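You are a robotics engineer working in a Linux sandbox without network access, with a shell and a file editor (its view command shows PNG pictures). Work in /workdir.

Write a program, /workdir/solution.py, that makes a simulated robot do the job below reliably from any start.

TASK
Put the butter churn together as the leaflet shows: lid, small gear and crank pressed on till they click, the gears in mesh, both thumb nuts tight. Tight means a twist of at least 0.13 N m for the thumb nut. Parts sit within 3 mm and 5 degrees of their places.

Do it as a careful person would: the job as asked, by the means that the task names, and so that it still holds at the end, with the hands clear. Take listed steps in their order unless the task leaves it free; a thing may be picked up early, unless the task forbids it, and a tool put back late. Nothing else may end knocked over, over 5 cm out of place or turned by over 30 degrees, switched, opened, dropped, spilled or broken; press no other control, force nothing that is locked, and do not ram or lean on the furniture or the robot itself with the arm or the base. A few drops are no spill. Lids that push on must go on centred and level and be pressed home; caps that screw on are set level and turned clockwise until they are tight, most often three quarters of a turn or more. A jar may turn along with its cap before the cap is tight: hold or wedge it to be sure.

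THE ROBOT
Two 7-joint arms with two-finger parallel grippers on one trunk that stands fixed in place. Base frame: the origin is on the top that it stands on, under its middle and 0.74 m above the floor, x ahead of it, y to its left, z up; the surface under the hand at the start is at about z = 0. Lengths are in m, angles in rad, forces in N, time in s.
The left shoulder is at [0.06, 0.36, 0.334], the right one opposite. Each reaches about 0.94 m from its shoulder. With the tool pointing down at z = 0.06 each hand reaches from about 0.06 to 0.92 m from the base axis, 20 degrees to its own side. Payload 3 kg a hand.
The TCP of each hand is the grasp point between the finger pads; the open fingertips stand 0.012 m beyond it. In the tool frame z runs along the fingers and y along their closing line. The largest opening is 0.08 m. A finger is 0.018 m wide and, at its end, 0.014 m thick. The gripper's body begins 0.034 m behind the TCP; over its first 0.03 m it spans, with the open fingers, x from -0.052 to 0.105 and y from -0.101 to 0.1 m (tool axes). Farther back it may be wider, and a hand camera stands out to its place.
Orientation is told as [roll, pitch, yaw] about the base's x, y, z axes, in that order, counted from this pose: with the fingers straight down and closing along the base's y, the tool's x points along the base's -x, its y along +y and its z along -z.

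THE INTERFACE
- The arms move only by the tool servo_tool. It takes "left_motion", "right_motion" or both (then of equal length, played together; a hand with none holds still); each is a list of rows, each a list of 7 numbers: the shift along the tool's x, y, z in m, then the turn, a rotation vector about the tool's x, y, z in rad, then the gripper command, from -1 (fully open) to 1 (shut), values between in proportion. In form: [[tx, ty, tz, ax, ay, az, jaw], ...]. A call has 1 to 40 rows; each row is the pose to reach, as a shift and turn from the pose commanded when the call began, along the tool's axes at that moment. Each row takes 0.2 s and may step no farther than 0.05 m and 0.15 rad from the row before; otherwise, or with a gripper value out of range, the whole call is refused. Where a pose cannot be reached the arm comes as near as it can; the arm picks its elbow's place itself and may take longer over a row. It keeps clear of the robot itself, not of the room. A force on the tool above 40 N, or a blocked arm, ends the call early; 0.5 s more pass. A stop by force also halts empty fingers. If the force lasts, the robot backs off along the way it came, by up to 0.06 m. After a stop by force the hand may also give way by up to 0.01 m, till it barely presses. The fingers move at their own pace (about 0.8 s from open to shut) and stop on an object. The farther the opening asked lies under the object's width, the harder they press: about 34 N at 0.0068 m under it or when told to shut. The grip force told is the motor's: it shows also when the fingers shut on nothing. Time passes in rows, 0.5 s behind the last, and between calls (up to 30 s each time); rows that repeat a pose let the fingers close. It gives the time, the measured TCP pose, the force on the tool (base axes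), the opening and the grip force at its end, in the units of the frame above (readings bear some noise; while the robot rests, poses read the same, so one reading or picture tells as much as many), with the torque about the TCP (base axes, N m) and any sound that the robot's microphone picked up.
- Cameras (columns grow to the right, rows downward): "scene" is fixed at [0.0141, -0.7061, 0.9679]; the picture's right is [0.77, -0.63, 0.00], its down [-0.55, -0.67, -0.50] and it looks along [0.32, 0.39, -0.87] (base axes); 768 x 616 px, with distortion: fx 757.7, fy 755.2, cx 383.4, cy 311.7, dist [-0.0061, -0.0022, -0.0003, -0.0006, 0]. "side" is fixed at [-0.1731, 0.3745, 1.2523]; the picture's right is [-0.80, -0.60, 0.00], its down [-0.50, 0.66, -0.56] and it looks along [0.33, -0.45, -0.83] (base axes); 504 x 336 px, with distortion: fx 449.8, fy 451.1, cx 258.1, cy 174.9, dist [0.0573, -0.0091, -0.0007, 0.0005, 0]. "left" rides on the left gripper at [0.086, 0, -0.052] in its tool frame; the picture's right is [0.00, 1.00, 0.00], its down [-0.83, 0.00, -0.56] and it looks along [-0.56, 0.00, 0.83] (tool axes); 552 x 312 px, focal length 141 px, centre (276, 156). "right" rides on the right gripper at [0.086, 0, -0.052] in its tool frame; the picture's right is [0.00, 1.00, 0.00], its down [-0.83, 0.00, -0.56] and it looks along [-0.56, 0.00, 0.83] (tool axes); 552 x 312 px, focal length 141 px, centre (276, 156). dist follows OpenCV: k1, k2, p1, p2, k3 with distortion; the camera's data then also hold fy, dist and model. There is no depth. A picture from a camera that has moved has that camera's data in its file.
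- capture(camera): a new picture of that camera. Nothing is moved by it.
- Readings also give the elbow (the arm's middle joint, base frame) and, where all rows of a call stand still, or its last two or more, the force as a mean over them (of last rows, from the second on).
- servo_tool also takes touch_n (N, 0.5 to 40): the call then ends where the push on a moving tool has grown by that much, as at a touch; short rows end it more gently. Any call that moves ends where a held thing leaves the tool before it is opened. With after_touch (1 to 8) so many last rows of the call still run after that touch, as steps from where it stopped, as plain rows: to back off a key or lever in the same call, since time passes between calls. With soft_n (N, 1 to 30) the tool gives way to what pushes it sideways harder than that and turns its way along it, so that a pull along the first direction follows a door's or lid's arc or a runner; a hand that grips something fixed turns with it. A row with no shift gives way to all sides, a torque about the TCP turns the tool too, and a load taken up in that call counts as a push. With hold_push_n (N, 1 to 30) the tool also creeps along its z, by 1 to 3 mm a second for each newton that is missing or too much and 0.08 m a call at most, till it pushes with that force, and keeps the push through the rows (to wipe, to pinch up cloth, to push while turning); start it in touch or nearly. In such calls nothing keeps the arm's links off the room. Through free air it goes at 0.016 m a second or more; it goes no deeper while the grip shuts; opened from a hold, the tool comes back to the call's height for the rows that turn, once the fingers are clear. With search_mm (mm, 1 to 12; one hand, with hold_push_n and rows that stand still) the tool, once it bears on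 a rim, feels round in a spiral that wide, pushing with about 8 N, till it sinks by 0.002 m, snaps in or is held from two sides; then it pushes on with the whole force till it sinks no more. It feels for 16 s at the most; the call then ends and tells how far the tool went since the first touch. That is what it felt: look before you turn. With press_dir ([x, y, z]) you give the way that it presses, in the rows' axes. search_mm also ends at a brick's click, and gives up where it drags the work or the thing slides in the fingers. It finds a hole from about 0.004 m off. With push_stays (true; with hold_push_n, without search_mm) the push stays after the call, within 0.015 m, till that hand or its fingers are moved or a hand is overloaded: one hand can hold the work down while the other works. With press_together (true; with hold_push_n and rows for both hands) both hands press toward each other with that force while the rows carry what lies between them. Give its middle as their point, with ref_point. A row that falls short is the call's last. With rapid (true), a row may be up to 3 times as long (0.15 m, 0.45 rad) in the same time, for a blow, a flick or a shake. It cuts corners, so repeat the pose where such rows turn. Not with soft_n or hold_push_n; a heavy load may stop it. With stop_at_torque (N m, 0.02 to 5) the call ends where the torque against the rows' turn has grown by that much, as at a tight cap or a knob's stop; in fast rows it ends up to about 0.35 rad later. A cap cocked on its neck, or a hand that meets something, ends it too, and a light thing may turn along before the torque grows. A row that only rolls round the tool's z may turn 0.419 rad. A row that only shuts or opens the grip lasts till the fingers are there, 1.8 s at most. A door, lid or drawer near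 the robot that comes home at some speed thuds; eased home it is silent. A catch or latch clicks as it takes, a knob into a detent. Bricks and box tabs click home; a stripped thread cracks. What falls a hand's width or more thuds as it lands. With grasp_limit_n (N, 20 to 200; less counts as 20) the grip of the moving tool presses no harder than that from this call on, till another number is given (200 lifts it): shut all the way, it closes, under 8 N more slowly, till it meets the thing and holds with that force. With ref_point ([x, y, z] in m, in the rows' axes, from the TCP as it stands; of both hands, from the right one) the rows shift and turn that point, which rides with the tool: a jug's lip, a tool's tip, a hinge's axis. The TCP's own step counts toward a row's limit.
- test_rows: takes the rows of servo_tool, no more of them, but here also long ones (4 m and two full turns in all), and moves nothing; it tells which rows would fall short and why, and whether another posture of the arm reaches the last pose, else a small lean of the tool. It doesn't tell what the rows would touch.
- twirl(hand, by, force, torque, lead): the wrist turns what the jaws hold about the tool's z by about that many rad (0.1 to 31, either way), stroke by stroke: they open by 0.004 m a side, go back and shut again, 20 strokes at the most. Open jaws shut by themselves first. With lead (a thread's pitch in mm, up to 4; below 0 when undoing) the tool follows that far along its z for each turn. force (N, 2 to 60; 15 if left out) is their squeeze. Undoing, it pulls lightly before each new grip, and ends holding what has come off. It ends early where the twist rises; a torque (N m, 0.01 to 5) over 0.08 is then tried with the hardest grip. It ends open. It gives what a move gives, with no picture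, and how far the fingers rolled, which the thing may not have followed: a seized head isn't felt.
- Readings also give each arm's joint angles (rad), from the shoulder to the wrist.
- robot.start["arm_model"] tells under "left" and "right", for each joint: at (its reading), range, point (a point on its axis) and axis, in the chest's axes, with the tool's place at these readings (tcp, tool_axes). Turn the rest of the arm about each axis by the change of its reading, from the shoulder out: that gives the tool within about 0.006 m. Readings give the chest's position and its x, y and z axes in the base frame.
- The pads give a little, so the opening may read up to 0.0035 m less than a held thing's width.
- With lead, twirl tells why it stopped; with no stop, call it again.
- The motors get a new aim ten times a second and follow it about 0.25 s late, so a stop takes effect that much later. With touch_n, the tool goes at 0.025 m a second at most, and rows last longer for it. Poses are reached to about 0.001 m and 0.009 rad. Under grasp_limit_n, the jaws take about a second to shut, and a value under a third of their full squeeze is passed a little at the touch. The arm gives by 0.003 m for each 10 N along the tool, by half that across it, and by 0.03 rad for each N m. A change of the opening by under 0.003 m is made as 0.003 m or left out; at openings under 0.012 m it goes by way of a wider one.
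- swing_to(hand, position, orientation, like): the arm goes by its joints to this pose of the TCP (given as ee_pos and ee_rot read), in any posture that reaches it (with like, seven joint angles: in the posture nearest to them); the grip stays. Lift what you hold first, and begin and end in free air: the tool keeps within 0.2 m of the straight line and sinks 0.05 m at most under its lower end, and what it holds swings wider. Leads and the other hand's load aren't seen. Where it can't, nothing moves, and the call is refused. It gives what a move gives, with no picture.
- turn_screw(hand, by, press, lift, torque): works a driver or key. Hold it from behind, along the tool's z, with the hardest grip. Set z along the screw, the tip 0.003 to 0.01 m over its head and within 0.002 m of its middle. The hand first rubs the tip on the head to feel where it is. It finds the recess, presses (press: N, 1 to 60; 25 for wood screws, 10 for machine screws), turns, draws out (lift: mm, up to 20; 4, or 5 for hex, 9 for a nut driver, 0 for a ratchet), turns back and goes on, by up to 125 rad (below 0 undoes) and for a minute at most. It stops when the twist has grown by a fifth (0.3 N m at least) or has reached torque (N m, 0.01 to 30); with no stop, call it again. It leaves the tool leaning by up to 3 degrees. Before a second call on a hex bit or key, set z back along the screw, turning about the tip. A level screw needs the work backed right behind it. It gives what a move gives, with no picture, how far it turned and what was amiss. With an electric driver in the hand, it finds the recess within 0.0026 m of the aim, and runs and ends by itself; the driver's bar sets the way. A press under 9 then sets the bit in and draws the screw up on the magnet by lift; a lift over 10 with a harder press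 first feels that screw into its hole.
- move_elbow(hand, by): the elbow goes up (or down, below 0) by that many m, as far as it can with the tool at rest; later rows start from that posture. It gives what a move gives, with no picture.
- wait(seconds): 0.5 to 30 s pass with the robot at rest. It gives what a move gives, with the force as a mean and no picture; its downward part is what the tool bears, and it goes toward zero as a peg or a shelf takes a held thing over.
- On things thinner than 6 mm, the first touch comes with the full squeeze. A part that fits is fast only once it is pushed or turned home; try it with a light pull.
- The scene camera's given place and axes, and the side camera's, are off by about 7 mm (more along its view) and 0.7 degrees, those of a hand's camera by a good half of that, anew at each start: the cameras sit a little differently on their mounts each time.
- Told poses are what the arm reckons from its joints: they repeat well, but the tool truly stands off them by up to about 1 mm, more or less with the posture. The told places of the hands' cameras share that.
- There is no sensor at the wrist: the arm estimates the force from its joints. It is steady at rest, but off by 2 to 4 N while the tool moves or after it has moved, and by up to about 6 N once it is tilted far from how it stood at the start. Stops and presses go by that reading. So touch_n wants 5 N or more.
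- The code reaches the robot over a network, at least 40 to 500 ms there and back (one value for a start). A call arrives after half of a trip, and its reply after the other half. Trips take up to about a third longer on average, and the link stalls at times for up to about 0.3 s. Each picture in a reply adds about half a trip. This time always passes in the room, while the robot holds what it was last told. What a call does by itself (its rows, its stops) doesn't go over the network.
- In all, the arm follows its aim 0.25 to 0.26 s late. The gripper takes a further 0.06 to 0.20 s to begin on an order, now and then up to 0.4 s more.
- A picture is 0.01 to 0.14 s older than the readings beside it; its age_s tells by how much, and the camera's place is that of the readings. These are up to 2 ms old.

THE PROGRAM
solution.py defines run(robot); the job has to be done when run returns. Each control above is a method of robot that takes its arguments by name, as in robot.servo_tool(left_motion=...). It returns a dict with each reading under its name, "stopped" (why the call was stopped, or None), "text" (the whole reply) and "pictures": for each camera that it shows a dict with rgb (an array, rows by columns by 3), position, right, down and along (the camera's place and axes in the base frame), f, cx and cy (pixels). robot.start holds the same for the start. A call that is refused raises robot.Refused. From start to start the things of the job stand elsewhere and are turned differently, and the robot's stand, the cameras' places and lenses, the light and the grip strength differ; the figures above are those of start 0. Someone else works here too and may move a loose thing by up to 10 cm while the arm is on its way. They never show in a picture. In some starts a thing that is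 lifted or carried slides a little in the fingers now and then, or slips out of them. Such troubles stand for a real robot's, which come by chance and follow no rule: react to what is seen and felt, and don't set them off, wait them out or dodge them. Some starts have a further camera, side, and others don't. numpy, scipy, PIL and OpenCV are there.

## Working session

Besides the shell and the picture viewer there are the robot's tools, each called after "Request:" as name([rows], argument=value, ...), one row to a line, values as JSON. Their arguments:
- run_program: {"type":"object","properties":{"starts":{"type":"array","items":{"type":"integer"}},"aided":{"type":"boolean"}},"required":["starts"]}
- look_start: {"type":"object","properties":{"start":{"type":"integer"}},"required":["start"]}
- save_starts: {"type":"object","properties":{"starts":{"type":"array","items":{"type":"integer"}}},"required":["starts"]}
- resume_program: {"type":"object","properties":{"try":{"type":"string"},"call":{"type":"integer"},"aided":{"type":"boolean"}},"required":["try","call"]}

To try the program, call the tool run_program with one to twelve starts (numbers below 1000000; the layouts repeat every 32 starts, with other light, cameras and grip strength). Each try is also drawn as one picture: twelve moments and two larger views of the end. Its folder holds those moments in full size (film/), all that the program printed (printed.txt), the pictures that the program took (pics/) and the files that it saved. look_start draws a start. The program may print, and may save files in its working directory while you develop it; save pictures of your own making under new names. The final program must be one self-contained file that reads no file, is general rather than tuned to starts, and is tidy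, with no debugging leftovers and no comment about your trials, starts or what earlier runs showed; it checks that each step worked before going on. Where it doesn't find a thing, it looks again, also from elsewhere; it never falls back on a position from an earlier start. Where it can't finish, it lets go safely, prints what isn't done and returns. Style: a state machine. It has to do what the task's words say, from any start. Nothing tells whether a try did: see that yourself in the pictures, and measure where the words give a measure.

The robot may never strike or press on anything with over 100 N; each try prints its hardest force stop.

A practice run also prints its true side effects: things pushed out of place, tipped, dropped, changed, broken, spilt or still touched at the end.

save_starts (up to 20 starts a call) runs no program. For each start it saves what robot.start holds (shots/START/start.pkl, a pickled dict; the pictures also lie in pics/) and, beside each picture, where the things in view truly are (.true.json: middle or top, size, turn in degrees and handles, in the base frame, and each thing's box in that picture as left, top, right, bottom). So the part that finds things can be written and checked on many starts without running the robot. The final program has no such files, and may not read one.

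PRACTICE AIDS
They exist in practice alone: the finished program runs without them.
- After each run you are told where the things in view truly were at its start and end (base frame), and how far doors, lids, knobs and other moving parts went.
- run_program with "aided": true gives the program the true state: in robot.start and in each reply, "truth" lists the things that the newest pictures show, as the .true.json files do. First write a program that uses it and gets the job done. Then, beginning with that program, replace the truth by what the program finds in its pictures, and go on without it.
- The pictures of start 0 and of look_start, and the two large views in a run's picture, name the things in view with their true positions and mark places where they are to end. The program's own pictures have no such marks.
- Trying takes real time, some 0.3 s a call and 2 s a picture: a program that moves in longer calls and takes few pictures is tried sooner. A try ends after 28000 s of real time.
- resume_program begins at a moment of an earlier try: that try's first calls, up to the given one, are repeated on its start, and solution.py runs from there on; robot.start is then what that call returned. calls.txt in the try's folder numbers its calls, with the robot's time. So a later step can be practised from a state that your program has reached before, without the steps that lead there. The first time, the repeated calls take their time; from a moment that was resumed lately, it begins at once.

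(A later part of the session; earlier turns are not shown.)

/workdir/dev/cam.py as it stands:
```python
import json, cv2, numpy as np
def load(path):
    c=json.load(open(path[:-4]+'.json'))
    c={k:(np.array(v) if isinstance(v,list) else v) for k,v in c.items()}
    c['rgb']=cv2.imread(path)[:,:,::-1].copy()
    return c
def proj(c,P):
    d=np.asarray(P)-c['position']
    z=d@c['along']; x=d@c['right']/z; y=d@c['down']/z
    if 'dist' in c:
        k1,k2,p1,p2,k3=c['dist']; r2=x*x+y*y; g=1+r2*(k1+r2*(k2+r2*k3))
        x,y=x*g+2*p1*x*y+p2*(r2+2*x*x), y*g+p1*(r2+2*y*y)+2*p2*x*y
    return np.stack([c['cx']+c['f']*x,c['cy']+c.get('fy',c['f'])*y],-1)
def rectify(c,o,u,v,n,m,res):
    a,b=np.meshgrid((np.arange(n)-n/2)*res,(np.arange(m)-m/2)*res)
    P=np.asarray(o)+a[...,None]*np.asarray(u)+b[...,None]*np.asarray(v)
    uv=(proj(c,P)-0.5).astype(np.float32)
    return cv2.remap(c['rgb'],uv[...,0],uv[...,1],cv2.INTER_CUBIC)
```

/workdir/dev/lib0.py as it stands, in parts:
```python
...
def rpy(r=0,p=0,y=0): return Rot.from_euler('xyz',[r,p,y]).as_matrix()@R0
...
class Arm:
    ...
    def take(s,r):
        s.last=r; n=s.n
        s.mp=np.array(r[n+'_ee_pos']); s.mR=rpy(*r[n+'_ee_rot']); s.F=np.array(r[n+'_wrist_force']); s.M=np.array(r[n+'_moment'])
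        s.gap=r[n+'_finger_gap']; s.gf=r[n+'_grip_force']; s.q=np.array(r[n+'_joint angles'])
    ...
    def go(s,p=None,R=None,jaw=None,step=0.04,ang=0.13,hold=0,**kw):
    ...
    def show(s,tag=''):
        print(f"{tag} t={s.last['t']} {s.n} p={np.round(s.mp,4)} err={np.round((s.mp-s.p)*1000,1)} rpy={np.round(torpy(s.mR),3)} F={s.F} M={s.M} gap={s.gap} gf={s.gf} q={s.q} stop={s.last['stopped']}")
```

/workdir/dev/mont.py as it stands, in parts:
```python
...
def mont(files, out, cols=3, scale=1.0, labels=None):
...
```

View /workdir/dev/a.png

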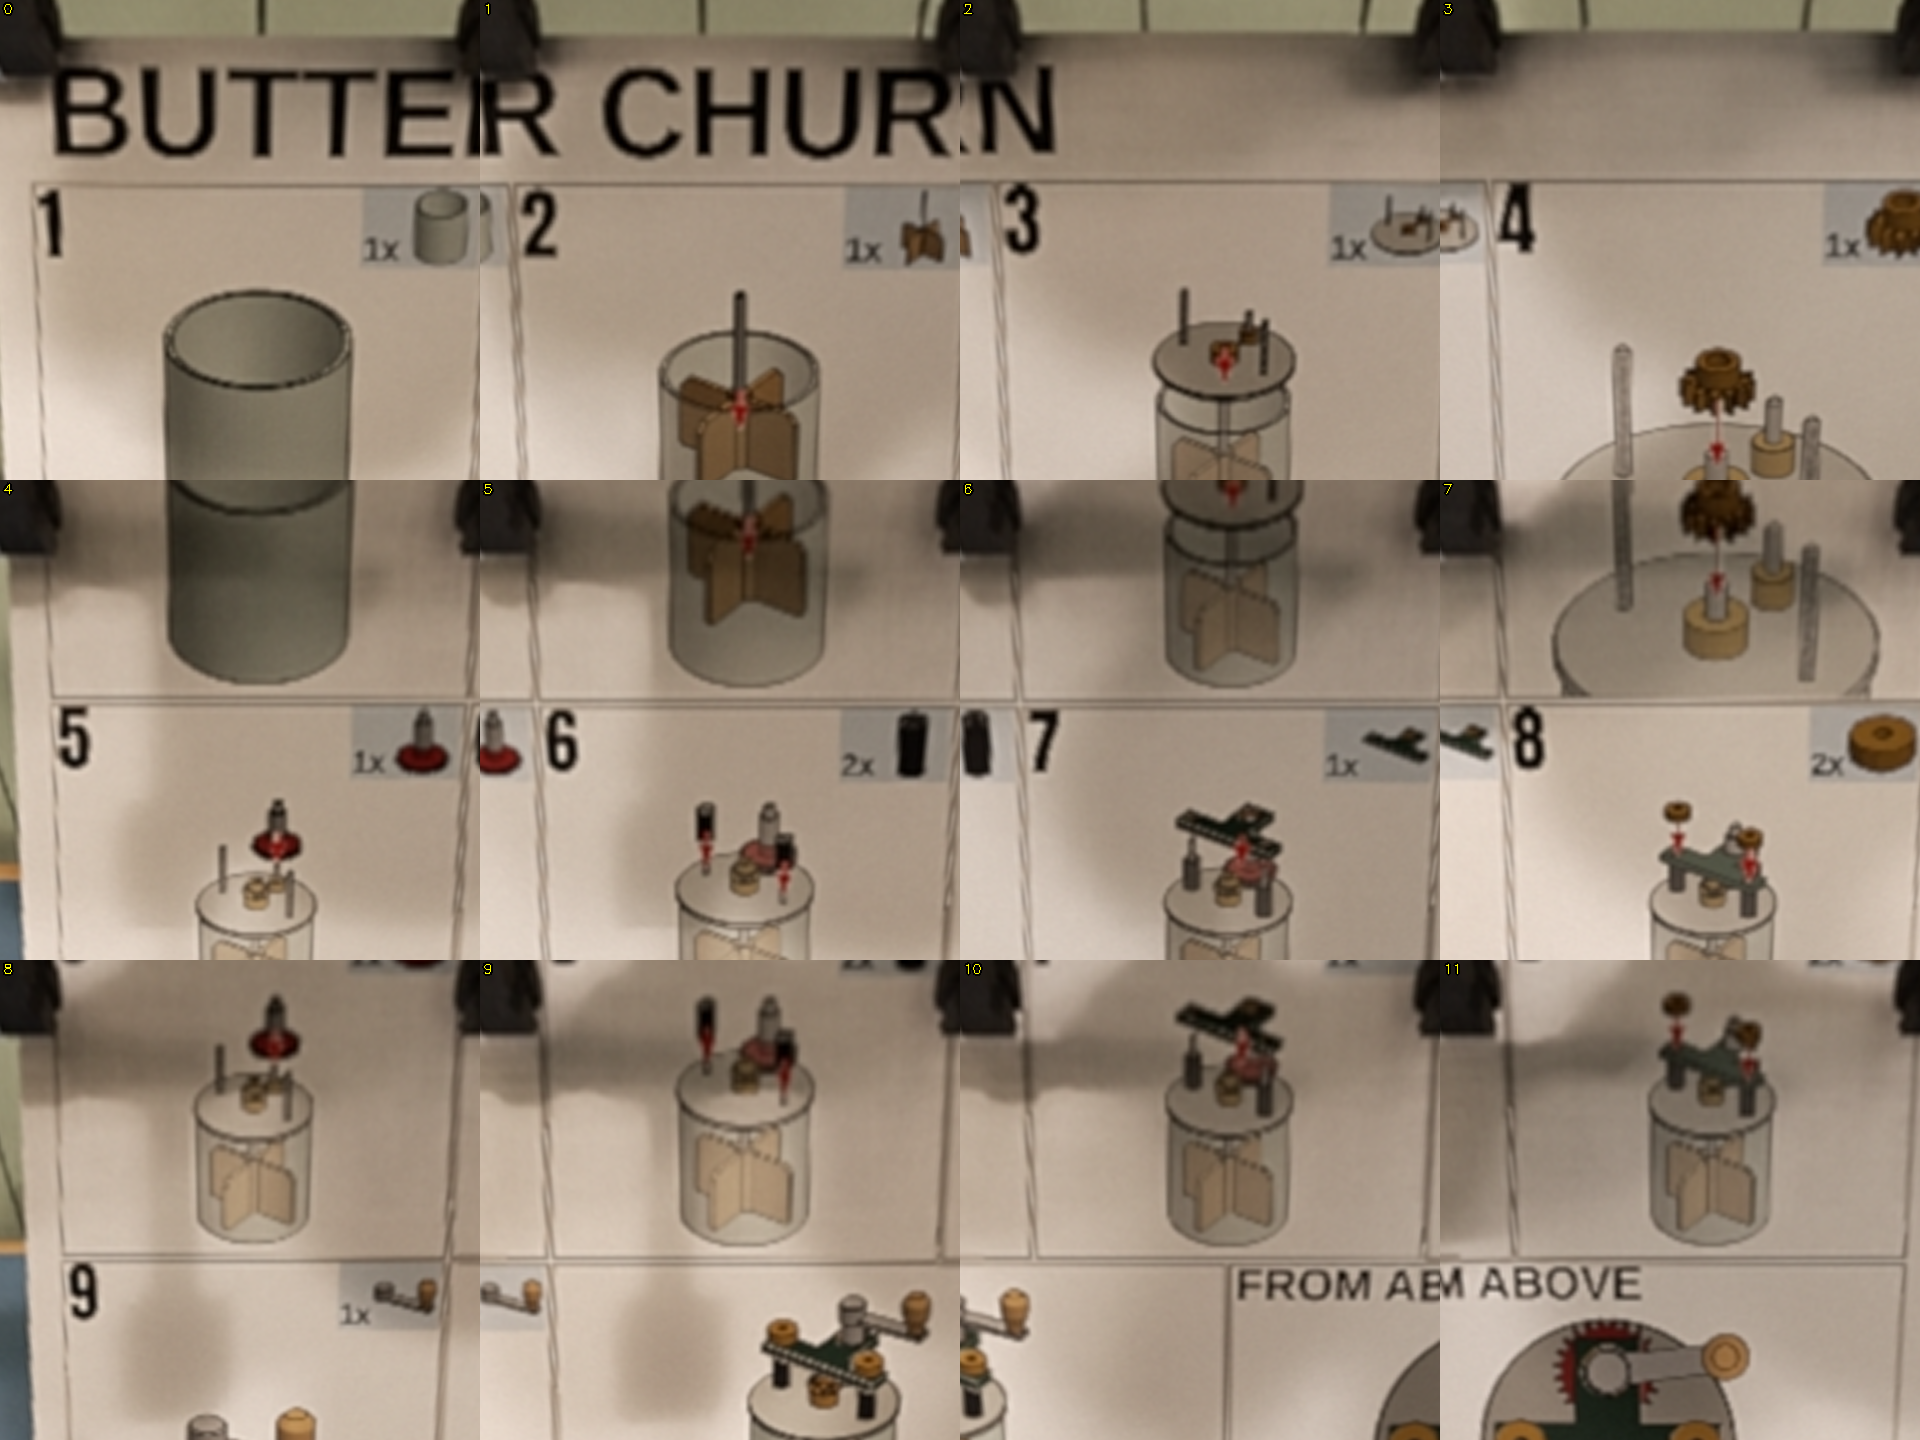

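```bash
cd /workdir; cat >> dev/lib0.py <<'E'
CAM=np.array([0.086,0,-0.052])
def things(r):
    T={}
    for t in r['truth']: T.setdefault(t['name'],[]).append(t)
    return T
def campose(P,dist,elev,az,off):
    """camera at dist from P, seen at elevation elev, looking along azimuth az; P sits off rad from tool z toward -x"""
    pitch=-(np.pi/2-elev-off)
    R=rpy(0,pitch,az)
    d=np.array([np.cos(az)*np.cos(elev),np.sin(az)*np.cos(elev),-np.sin(elev)])
    return np.asarray(P)-d*dist-R@CAM,R
E
cat > dev/ex2.py <<'E'
def run(robot):
    st=robot.start
    T=things(st)
    L=Arm(robot,'left',st); Rr=Arm(robot,'right',st)
    L.go([0.45,0.3,0.4],rpy())
    log=[]
    def look(A,name,P,views,up=0.22):
        A.go([A.p[0],A.p[1],max(A.p[2],up)])
        for (dist,elev,az,off) in views:
            p,R=campose(P,dist,np.radians(elev),np.radians(az),np.radians(off))
            A.go([p[0],p[1],max(up,p[2])],R)
            A.go(p,R,step=0.03,hold=1); A.show(name)
            r=robot.capture(camera=A.n); log.append((name,A.n,r['pictures'][A.n],A.mp,A.mR))
            A.go([p[0],p[1],max(up,p[2])],R)
    c=lambda n,i=0:np.array(T[n][i]['centre'])
    top=lambda n,i=0:np.array([*T[n][i]['centre'][:2],T[n][i]['foot_top_z'][1]])
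    look(L,'small',top('small gear'),[(0.055,90,0,0),(0.065,70,0,20),(0.08,50,0,30)])
    look(L,'large',top('large gear'),[(0.035,90,0,0),(0.05,65,0,15),(0.08,35,0,45)])
    look(L,'sleeve',top('black sleeve',1),[(0.04,90,0,0),(0.06,60,0,25)])
    look(L,'paddle',top('maple paddle'),[(0.025,90,-120,0),(0.05,45,-90,30),(0.10,25,-90,55)],up=0.25)
    L.go([0.45,0.3,0.4],rpy())
    look(Rr,'lid',c('butter churn lid'),[(0.085,90,-90,0),(0.13,55,-90,35),(0.13,55,90,35)])
    look(Rr,'nut',top('thumb nut',1),[(0.058,90,0,0),(0.08,50,0,35)])
    look(Rr,'bridge',top('gear bridge'),[(0.065,90,0,0),(0.09,55,0,30)])
    look(Rr,'crank',c('butter churn crank'),[(0.065,90,0,0),(0.10,50,0,35),(0.10,50,-90,35),(0.10,50,-170,35)])
    look(Rr,'jar',top('butter churn jar'),[(0.09,90,0,0),(0.14,60,0,30)],up=0.25)
    pickle.dump(log,open('log.pkl','wb'))
E
cat dev/lib0.py dev/ex2.py > solution.py
```

```text
(no output)
```

Request:
run_program(starts=[0], aided=true)

```text
start 0: the program ran to its end; ended at 151 s after 107 calls; force stops 0; side effects: none; picture: runs/004_start0/film.png
truly, at the start (base frame, m): butter churn jar middle [0.231, -0.254, 0.063], turned 158.0 degrees; maple paddle middle [0.492, -0.096, 0.074], turned 70.0 degrees; large gear middle [0.193, 0.073, 0.029], turned 67.0 degrees; gear bridge middle [0.324, -0.418, 0.005], turned -81.0 degrees; black sleeve middle [0.442, -0.193, 0.016], turned 138.0 degrees; black sleeve middle [0.367, 0.088, 0.016], turned 110.0 degrees; butter churn lid middle [0.479, -0.311, 0.034], turned -101.0 degrees; small gear middle [0.272, 0.155, 0.008], turned 104.0 degrees; thumb nut middle [0.529, -0.48, 0.007], turned 94.0 degrees; thumb nut middle [0.539, -0.596, 0.007], turned 161.0 degrees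; butter churn crank middle [0.226, -0.581, 0.012], turned 96.0 degrees; butter churn leaflet middle [0.686, -0.265, 0.133], turned -89.0 degrees
truly, at the end (base frame, m): butter churn jar middle [0.231, -0.254, 0.063], turned 158.0 degrees; maple paddle middle [0.492, -0.096, 0.074], turned 70.0 degrees; large gear middle [0.193, 0.073, 0.029], turned 67.0 degrees; gear bridge middle [0.343, -0.334, 0.005], turned -81.0 degrees; black sleeve middle [0.442, -0.193, 0.016], turned 138.0 degrees; black sleeve middle [0.367, 0.087, 0.016], turned 110.0 degrees; butter churn lid middle [0.479, -0.311, 0.034], turned -101.0 degrees; small gear middle [0.272, 0.155, 0.008], turned 104.0 degrees; thumb nut middle [0.529, -0.48, 0.007], turned 94.0 degrees; thumb nut middle [0.539, -0.596, 0.007], turned 161.0 degrees; butter churn crank middle [0.226, -0.581, 0.012], turned 96.0 degrees
0.0801 gf=0.0 q=[-0.412  0.182  0.454  2.653 -0.237  0.337  1.831] stop=None
lid t=89.3 right p=[ 0.4788 -0.2998  0.0886] err=[-0.2 -0.2  0.1] rpy=[-0.002 -0.002  1.573] F=[-0.3 -0.4 -0.7] M=[-0.1   0.05  0.05] gap=0.0801 gf=0.1 q=[-0.061  0.168  0.185  2.649 -0.091  0.328 -1.365] stop=None
nut t=97.2 right p=[ 0.625  -0.5964  0.0186] err=[ 0.  -0.4 -0.4] rpy=[-0.002  0.     0.   ] F=[-0.1 -0.1 -1.1] M=[-0.01 -0.03 -0.02] gap=0.0801 gf=0.1 q=[-0.346  0.702 -0.049  1.937  0.063  0.504 -0.436] stop=None
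nut t=102.2 right p=[ 0.5781 -0.5961  0.0299] err=[ 0.3 -0.1 -0.1] rpy=[ 0.002 -0.086  0.002] F=[ 0.2  0.2 -0.3] M=[-0.03  0.21 -0.14] gap=0.0801 gf=0.0 q=[-0.394  0.583 -0.026  2.166  0.159  0.319 -0.565] stop=None
bridge t=109.1 right p=[ 0.4096 -0.4186  0.0219] err=[-0.4 -0.6 -0.1] rpy=[-0.002  0.    -0.002] F=[-0.2 -0.1 -0.8] M=[-0.1   0.12 -0.04] gap=0.0801 gf=0.1 q=[-1.880e-01  3.070e-01  2.000e-03  2.808e+00 -8.900e-02  2.800e-02
 -9.600e-02] stop=None
bridge t=114.5 right p=[ 0.3622 -0.418   0.0388] err=[-0.4  0.   0.4] rpy=[-0.002 -0.087  0.   ] F=[ 0.5  0.6 -1. ] M=[-0.2   0.09 -0.1 ] gap=0.0801 gf=0.1 q=[-0.328  0.211  0.155  3.     0.12  -0.154 -0.295] stop=None
crank t=120.9 right p=[ 0.3121 -0.5813  0.0248] err=[ 0.1 -0.3 -0.2] rpy=[ 0.    -0.002  0.002] F=[ 1.  -0.1 -1.2] M=[-0.05  0.36  0.15] gap=0.0801 gf=0.1 q=[-0.909  0.284  0.044  2.838 -0.576  0.021 -0.295] stop=None
crank t=125.8 right p=[ 0.2522 -0.581   0.0444] err=[0.3 0.  0.1] rpy=[-0.004 -0.086 -0.002] F=[-0.5 -0.4 -0.8] M=[ 0.11 -0.06  0.05] gap=0.0801 gf=0.1 q=[-1.377  0.178  0.56   3.026  0.339 -0.103 -1.162] stop=None
crank t=133.0 right p=[ 0.2261 -0.6073  0.0444] err=[ 0.1 -0.4  0.1] rpy=[ 0.002 -0.087 -1.567] F=[-0.4 -0.1 -0.4] M=[-0.2   0.05 -0.06] gap=0.0801 gf=0.0 q=[-2.436 -0.717  1.965  2.855  1.691  0.576 -0.485] stop=None
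crank t=139.6 right p=[ 0.2008 -0.5858  0.0442] err=[ 0.3 -0.3 -0.1] rpy=[ 0.004 -0.087 -2.962] F=[ 1.6 -0.3 -0.7] M=[0.01 0.09 0.03] gap=0.0801 gf=0.1 q=[-2.203 -1.096  1.89   2.923  1.689  0.991  1.045] stop=None
jar t=145.4 right p=[ 0.2431 -0.4719  0.2482] err=[ -73.9 -217.9   85.2] rpy=[-0.038 -0.058 -1.936] F=[ 0.1 -1.1 -0.5] M=[-0.03  0.02 -0.1 ] gap=0.0801 gf=0.0 q=[-1.442 -1.716  0.998  3.035  0.949  1.745  0.574] stop=None
jar t=149.6 right p=[ 0.2695 -0.4055  0.2747] err=[  22.5 -151.5   80.5] rpy=[-0.043 -0.061 -1.935] F=[ 0.5 -0.6 -0.2] M=[ 0.07  0.09 -0.01] gap=0.0801 gf=0.1 q=[-0.771 -1.311  0.625  3.026  0.538  1.428  1.244] stop=None
```

```bash
cd /workdir; python3 - <<'E'
import sys; sys.path.insert(0,'dev')
from cam import *; from mont import mont
import pickle
log=pickle.load(open('runs/004_start0/log.pkl','rb'))
ims=[l[2]['rgb'][::-1,::-1,::-1].copy() for l in log]
print(len(ims))
mont(ims[:12],'dev/a.png',3,1.15,[l[0] for l in log[:12]])
mont(ims[12:],'dev/b.png',3,1.15,[l[0] for l in log[12:]])
E
cut -c1-110 runs/004_start0/printed.txt | head -14
```

```text
24
small t=9.4 left p=[0.3585 0.155  0.0187] err=[ 0.5  0.  -0.3] rpy=[ 0.     0.    -0.002] F=[ 0.9 -0.5  2.4] M
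small t=14.3 left p=[0.3356 0.1556 0.0249] err=[-0.2  0.6 -0.2] rpy=[0. 0. 0.] F=[ 0.8 -0.4  0.6] M=[ 0.05  0.
small t=19.9 left p=[0.3147 0.1553 0.0412] err=[0.4 0.3 0.2] rpy=[ 0.005 -0.174 -0.   ] F=[ 0.7 -0.8  1.5] M=[
large t=26.8 left p=[0.2787 0.0736 0.0401] err=[-0.3  0.6  0.1] rpy=[ 0.    -0.003  0.002] F=[0.2 1.1 1.7] M=[
large t=31.5 left p=[0.2657 0.0736 0.0658] err=[ 0.1  0.6 -0.2] rpy=[ 0.002 -0.171  0.002] F=[-1.   2.2  1.4] 
large t=36.4 left p=[0.2211 0.0735 0.0667] err=[-0.1  0.5  0.1] rpy=[ 0.002 -0.173  0.002] F=[0.8 1.5 3.3] M=[
sleeve t=43.2 left p=[0.453  0.0879 0.0203] err=[ 0.  -0.1  0.3] rpy=[ 0.     0.003 -0.002] F=[0.6 1.7 1. ] M=
sleeve t=47.9 left p=[0.4273 0.0877 0.0397] err=[ 0.1 -0.3  0. ] rpy=[ 0.    -0.084  0.002] F=[ 0.5 -1.5 -0.1]
paddle t=56.5 left p=[ 0.449  -0.1704  0.121 ] err=[0.  0.1 0. ] rpy=[ 2.000e-03 -2.000e-03 -2.094e+00] F=[ 1.
paddle t=61.1 left p=[ 0.4921 -0.1573  0.1557] err=[ 0.1 -0.1  0.3] rpy=[-0.002 -0.264 -1.571] F=[-0.6  1.2  1
paddle t=65.2 left p=[ 0.4916 -0.0986  0.1539] err=[-0.4  0.5 -0.1] rpy=[-0.002 -0.175 -1.57 ] F=[1.  2.  1.6]
lid t=75.9 right p=[ 0.4786 -0.397   0.0667] err=[-0.4  0.  -0.3] rpy=[-0.002  0.002 -1.571] F=[-0.8 -0.5 -0.5
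lid t=80.2 right p=[ 0.4783 -0.3225  0.0879] err=[-0.7 -0.1 -0.6] rpy=[-1.000e-03  2.000e-03 -1.571e+00] F=[-0
lid t=89.3 right p=[ 0.4788 -0.2998  0.0886] err=[-0.2 -0.2  0.1] rpy=[-0.002 -0.002  1.573] F=[-0.3 -0.4 -0.7
```

View /workdir/dev/a.png

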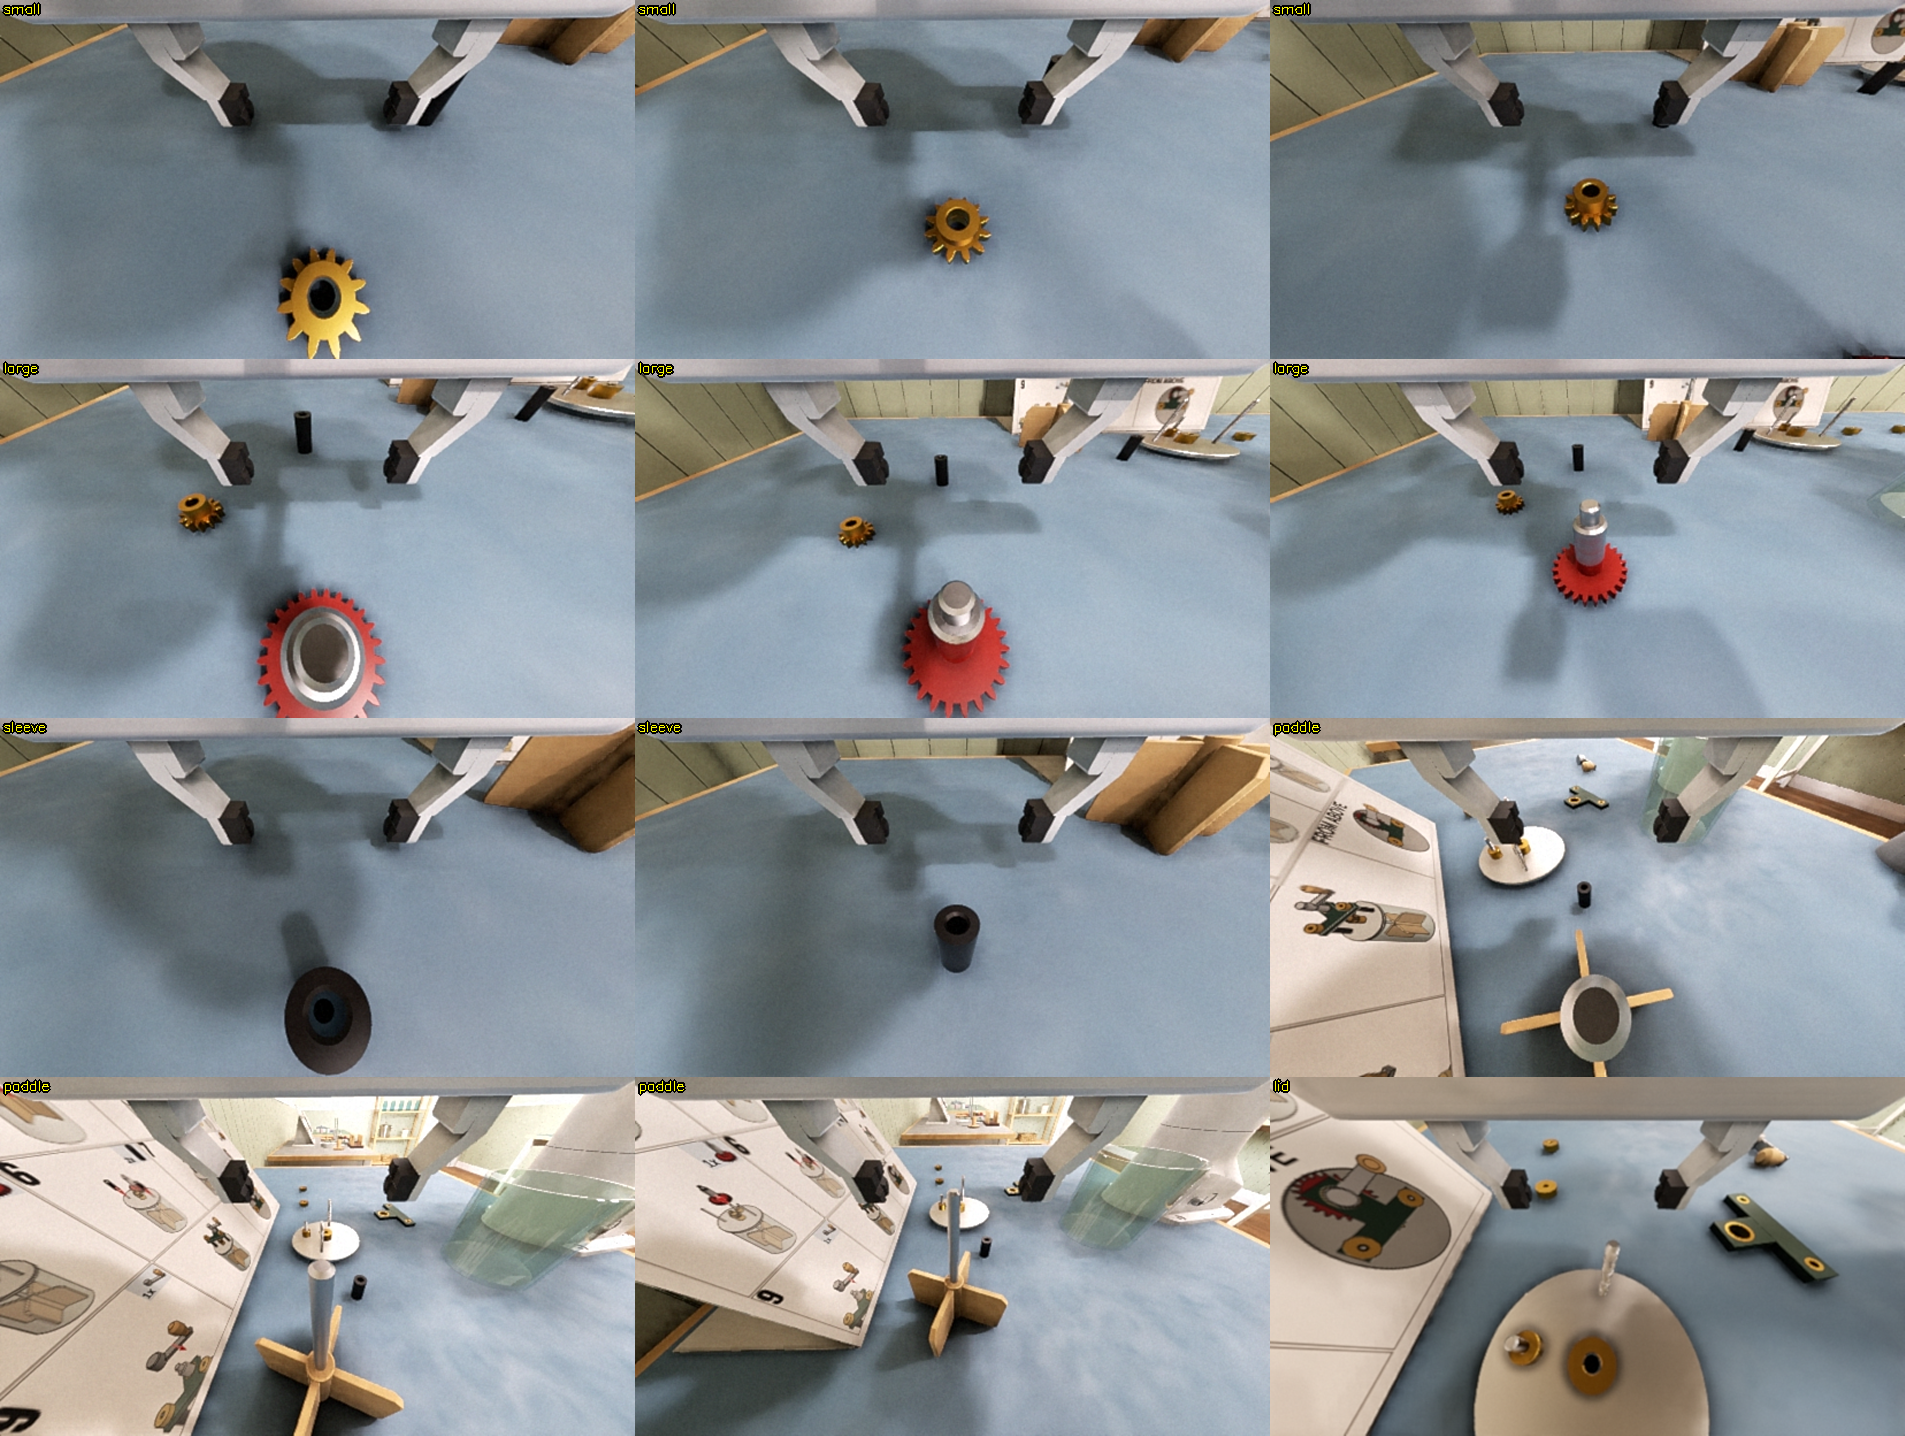

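View /workdir/dev/b.png

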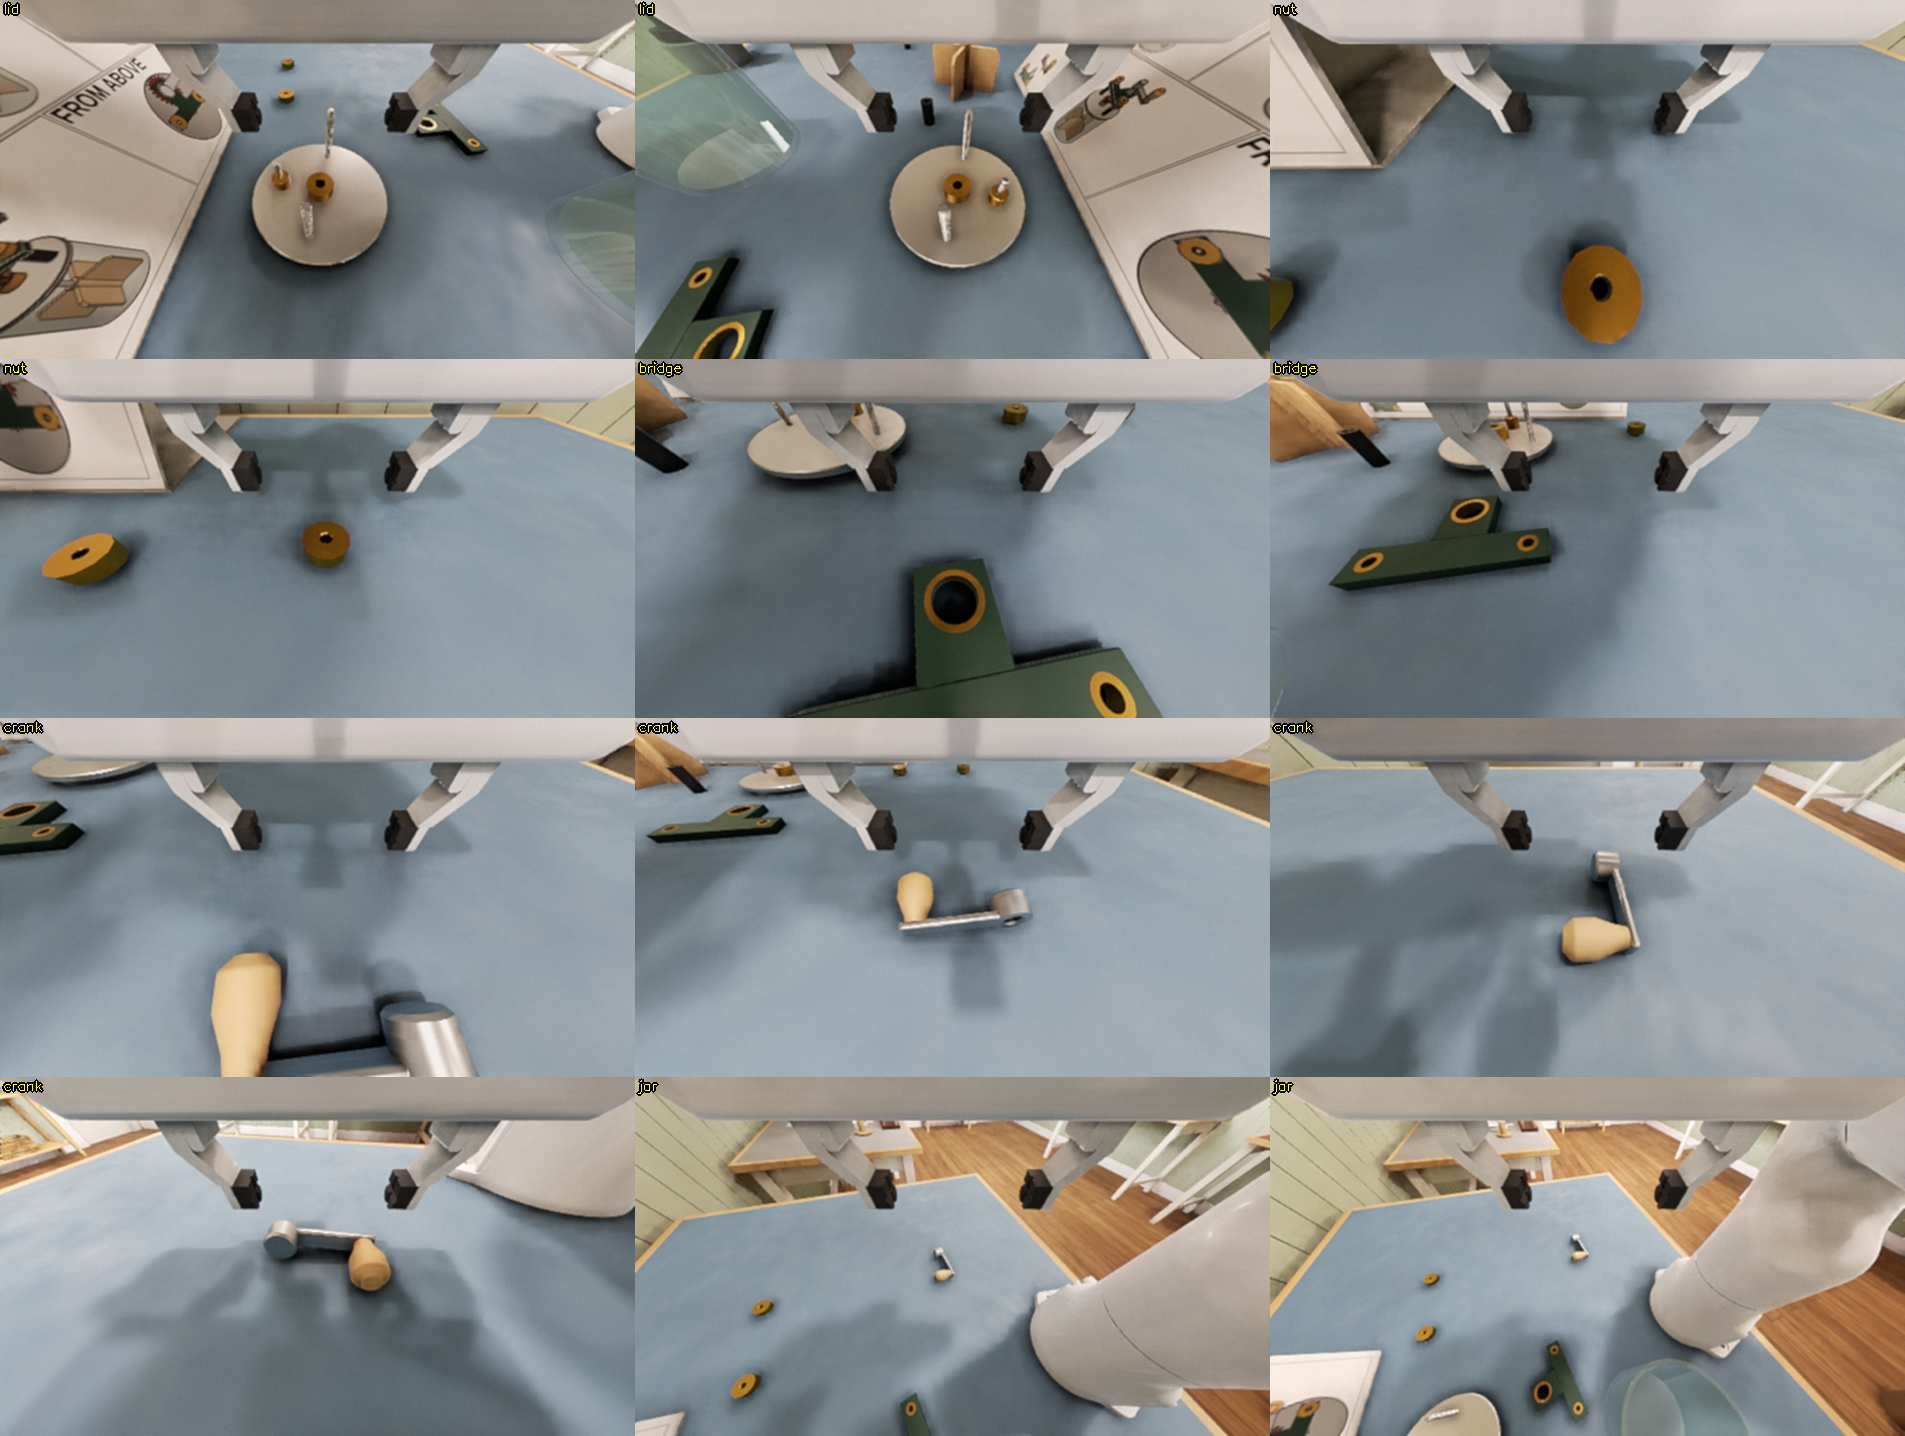

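```bash
cd /workdir; python3 - <<'E'
import sys; sys.path.insert(0,'dev')
from cam import *; from mont import mont
import pickle
log=pickle.load(open('runs/004_start0/log.pkl','rb'))
ims=[log[i][2]['rgb'][::-1,::-1,::-1][0:130,110:440].copy() for i in (2,15,18)]
mont(ims,'dev/a.png',1,4)
E
```

```text
(no output)
```

View /workdir/dev/a.png

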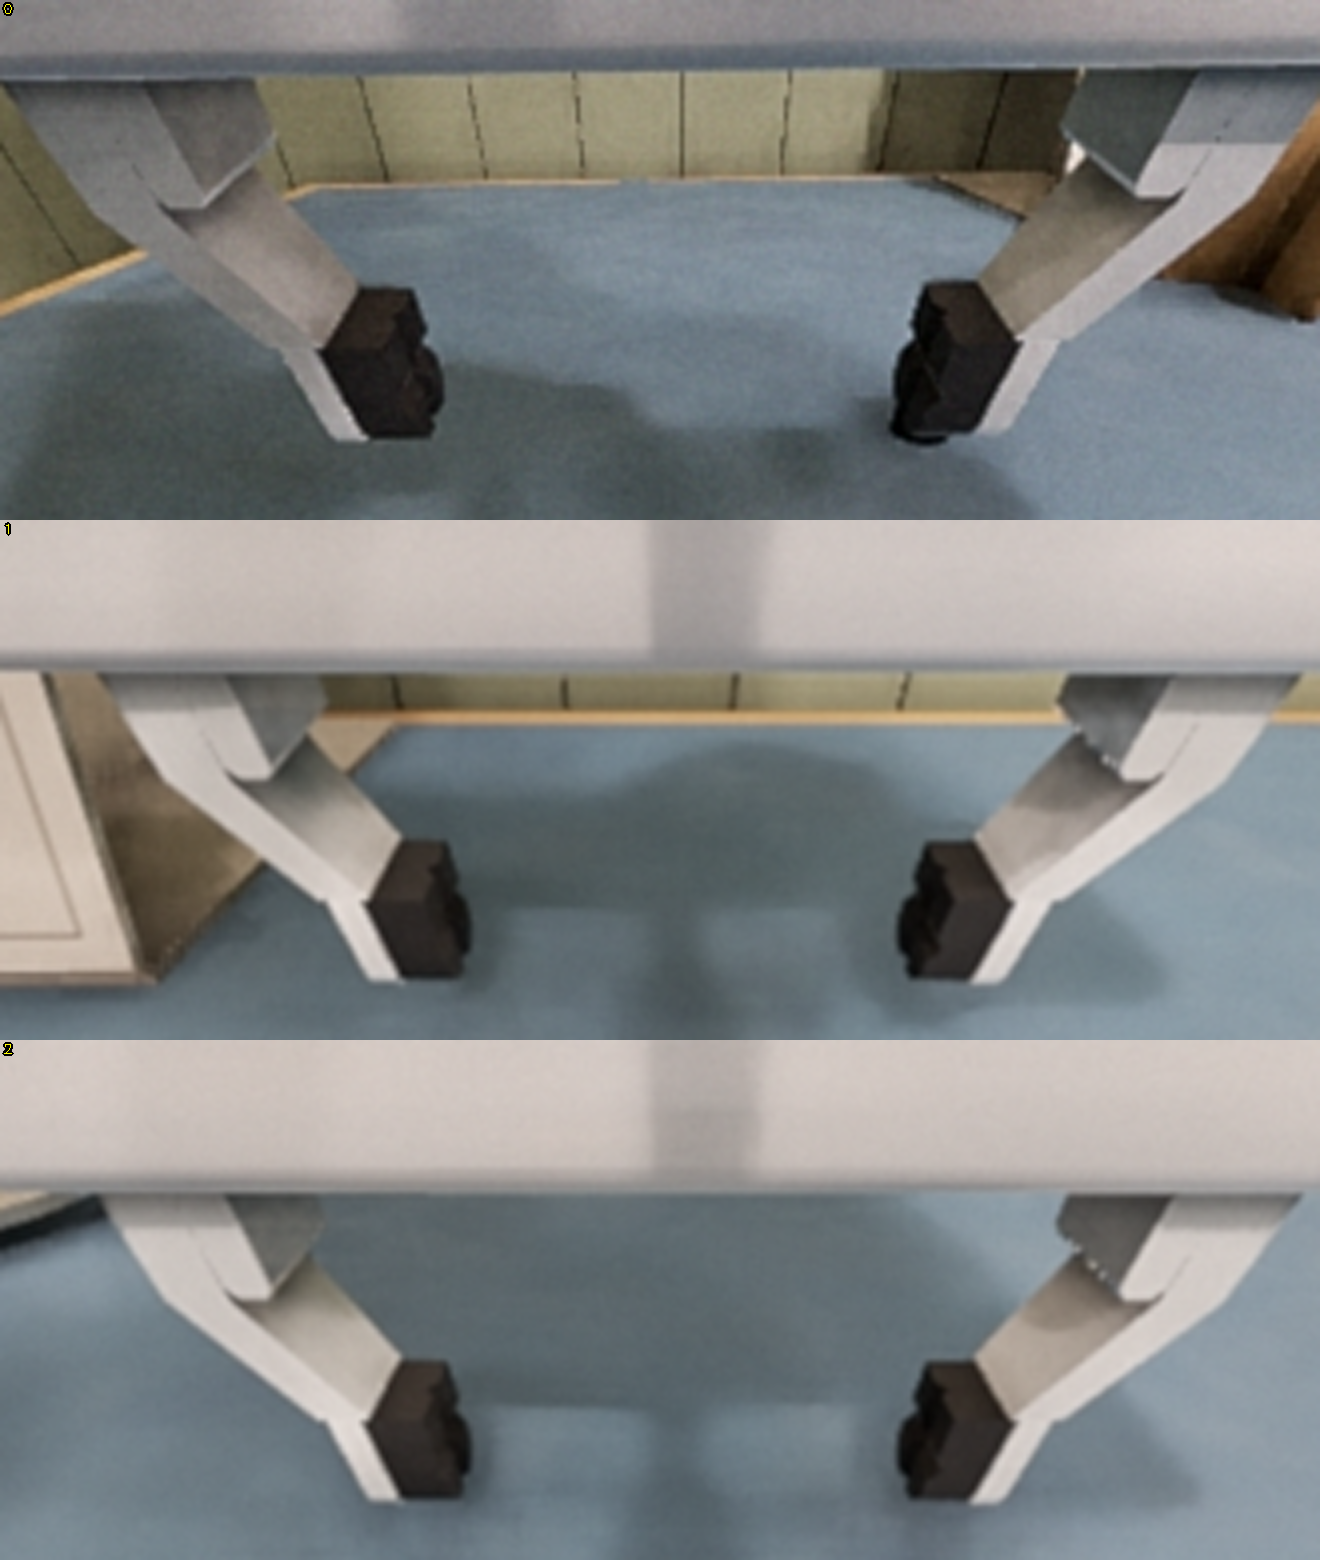

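```bash
cd /workdir; cat > dev/ex3.py <<'E'
def run(robot):
    st=robot.start
    L=Arm(robot,'left',st); Rr=Arm(robot,'right',st)
    log=[]
    def cap(A,name):
        r=robot.capture(camera=A.n); A.take(r); log.append((name,A.n,r['pictures'][A.n],A.mp,A.mR,A.gap,A.q))
    L.go([0.45,0.35,0.4],rpy())
    for A,c in ((Rr,np.array([0.47,-0.22,0.24])),(L,np.array([0.47,-0.12,0.24]))):
        A.go(c+[0,0,0.1],rpy())
        for y in (-70,-35,0,35,70):
            A.go(c,rpy(0,0,np.radians(y)),hold=2); cap(A,'cal')
        for r_,p_,d in ((0,-0.4,(0,0,0)),(0,0.25,(0.03,0,0)),(0.3,0,(0,0,0)),(-0.3,0,(0,0,0)),(0,-0.3,(-0.08,0.08,0)),(0,-0.3,(0.04,-0.08,-0.03))):
            A.go(c+d,rpy(r_,p_,0),hold=2); cap(A,'cal')
        s=1 if A is L else -1
        A.go(c+[0,0,0.1],rpy())
        A.go([0.42,s*0.6,0.3],rpy())
        A.go([0.42,s*0.72,0.12] if s<0 else [0.42,0.45,0.12],rpy(0,0.2,0))
        for j in (-1,-0.5,0,0.5,1):
            A.go(jaw=j,hold=3); cap(A,'fing')
        A.go([0.42,s*0.45,0.35],rpy(),jaw=-1)
    # each hand looks at the other
    Rr.go([0.40,-0.17,0.33],rpy())
    for y in (0,45,90,135):
        Rr.go(R=rpy(0,0,np.radians(y)),hold=1)
        p,R=campose(Rr.p+[0,0,0.05],0.26,np.radians(0),-np.pi/2,np.radians(50))
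        L.go(p,R,hold=2); L.show(); cap(L,'other'); log.append(('otherpose',Rr.mp,Rr.mR,Rr.q))
    Rr.go(R=rpy(0,0,np.radians(-90)),hold=1); cap(L,'other'); log.append(('otherpose',Rr.mp,Rr.mR,Rr.q))
    pickle.dump(log,open('log.pkl','wb'))
E
cat dev/lib0.py dev/ex3.py > solution.py
```

```text
(no output)
```

Request:
run_program(starts=[0,32], aided=true)

```text
start 0: the program crashed; ended at 8 s after 4 calls; force stops 0; side effects: none; picture: runs/005_start0/film.png
truly, at the start (base frame, m): butter churn jar middle [0.231, -0.254, 0.063], turned 158.0 degrees; maple paddle middle [0.492, -0.096, 0.074], turned 70.0 degrees; large gear middle [0.193, 0.073, 0.029], turned 67.0 degrees; gear bridge middle [0.324, -0.418, 0.005], turned -81.0 degrees; black sleeve middle [0.442, -0.193, 0.016], turned 138.0 degrees; black sleeve middle [0.367, 0.088, 0.016], turned 110.0 degrees; butter churn lid middle [0.479, -0.311, 0.034], turned -101.0 degrees; small gear middle [0.272, 0.155, 0.008], turned 104.0 degrees; thumb nut middle [0.529, -0.48, 0.007], turned 94.0 degrees; thumb nut middle [0.539, -0.596, 0.007], turned 161.0 degrees; butter churn crank middle [0.226, -0.581, 0.012], turned 96.0 degrees; butter churn leaflet middle [0.686, -0.265, 0.133], turned -89.0 degrees
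truly, at the end (base frame, m): butter churn jar middle [0.231, -0.254, 0.063], turned 158.0 degrees; maple paddle middle [0.492, -0.096, 0.074], turned 70.0 degrees; large gear middle [0.193, 0.073, 0.029], turned 67.0 degrees; gear bridge middle [0.324, -0.418, 0.005], turned -81.0 degrees; black sleeve middle [0.442, -0.193, 0.016], turned 138.0 degrees; black sleeve middle [0.367, 0.088, 0.016], turned 110.0 degrees; butter churn lid middle [0.479, -0.311, 0.034], turned -101.0 degrees; small gear middle [0.272, 0.155, 0.008], turned 104.0 degrees; thumb nut middle [0.529, -0.48, 0.007], turned 94.0 degrees; thumb nut middle [0.539, -0.596, 0.007], turned 161.0 degrees; butter churn crank middle [0.226, -0.581, 0.012], turned 96.0 degrees; butter churn leaflet middle [0.686, -0.265, 0.133], turned -89.0 degrees
Traceback (most recent call last):
  File "solution.py", line 55, in run
    A.go(c,rpy(0,0,np.radians(y)),hold=2); cap(A,'cal')
                                           ~~~^^^^^^^^^
  File "solution.py", line 50, in cap
    r=robot.capture(camera=A.n); A.take(r); log.append((name,A.n,r['pictures'][A.n],A.mp,A.mR,A.gap,A.q))
                                 ~~~~~~^^^
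  File "solution.py", line 11, in take
    s.mp=np.array(r[n+'_ee_pos']); s.mR=rpy(*r[n+'_ee_rot']); s.F=np.array(r[n+'_wrist_force']); s.M=np.array(r[n+'_moment'])
                  ~^^^^^^^^^^^^^
KeyError: 'right_ee_pos'

start 32: the program crashed; ended at 8 s after 4 calls; force stops 0; side effects: none; picture: runs/005_start32/film.png
truly, at the start (base frame, m): butter churn jar middle [0.231, -0.254, 0.063], turned 158.0 degrees; maple paddle middle [0.492, -0.096, 0.074], turned 70.0 degrees; large gear middle [0.193, 0.073, 0.029], turned 67.0 degrees; gear bridge middle [0.324, -0.418, 0.005], turned -81.0 degrees; black sleeve middle [0.442, -0.193, 0.016], turned 138.0 degrees; black sleeve middle [0.367, 0.088, 0.016], turned 110.0 degrees; butter churn lid middle [0.479, -0.311, 0.034], turned -101.0 degrees; small gear middle [0.272, 0.155, 0.008], turned 104.0 degrees; thumb nut middle [0.529, -0.48, 0.007], turned 94.0 degrees; thumb nut middle [0.539, -0.596, 0.007], turned 161.0 degrees; butter churn crank middle [0.226, -0.581, 0.012], turned 96.0 degrees; butter churn leaflet middle [0.686, -0.265, 0.133], turned -89.0 degrees
truly, at the end (base frame, m): butter churn jar middle [0.231, -0.254, 0.063], turned 158.0 degrees; maple paddle middle [0.492, -0.096, 0.074], turned 70.0 degrees; large gear middle [0.193, 0.073, 0.029], turned 67.0 degrees; gear bridge middle [0.324, -0.418, 0.005], turned -81.0 degrees; black sleeve middle [0.442, -0.193, 0.016], turned 138.0 degrees; black sleeve middle [0.367, 0.088, 0.016], turned 110.0 degrees; butter churn lid middle [0.479, -0.311, 0.034], turned -101.0 degrees; small gear middle [0.272, 0.155, 0.008], turned 104.0 degrees; thumb nut middle [0.529, -0.48, 0.007], turned 94.0 degrees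; thumb nut middle [0.539, -0.596, 0.007], turned 161.0 degrees; butter churn crank middle [0.226, -0.581, 0.012], turned 96.0 degrees; butter churn leaflet middle [0.686, -0.265, 0.133], turned -89.0 degrees
Traceback (most recent call last):
  File "solution.py", line 55, in run
    A.go(c,rpy(0,0,np.radians(y)),hold=2); cap(A,'cal')
                                           ~~~^^^^^^^^^
  File "solution.py", line 50, in cap
    r=robot.capture(camera=A.n); A.take(r); log.append((name,A.n,r['pictures'][A.n],A.mp,A.mR,A.gap,A.q))
                                 ~~~~~~^^^
  File "solution.py", line 11, in take
    s.mp=np.array(r[n+'_ee_pos']); s.mR=rpy(*r[n+'_ee_rot']); s.F=np.array(r[n+'_wrist_force']); s.M=np.array(r[n+'_moment'])
                  ~^^^^^^^^^^^^^
KeyError: 'right_ee_pos'
```

```bash
cd /workdir; sed -i 's/r=robot.capture(camera=A.n); A.take(r);/r=robot.capture(camera=A.n);/; s/np.radians(50))/np.radians(25))/' dev/ex3.py; cat dev/lib0.py dev/ex3.py > solution.py
```

```text
(no output)
```

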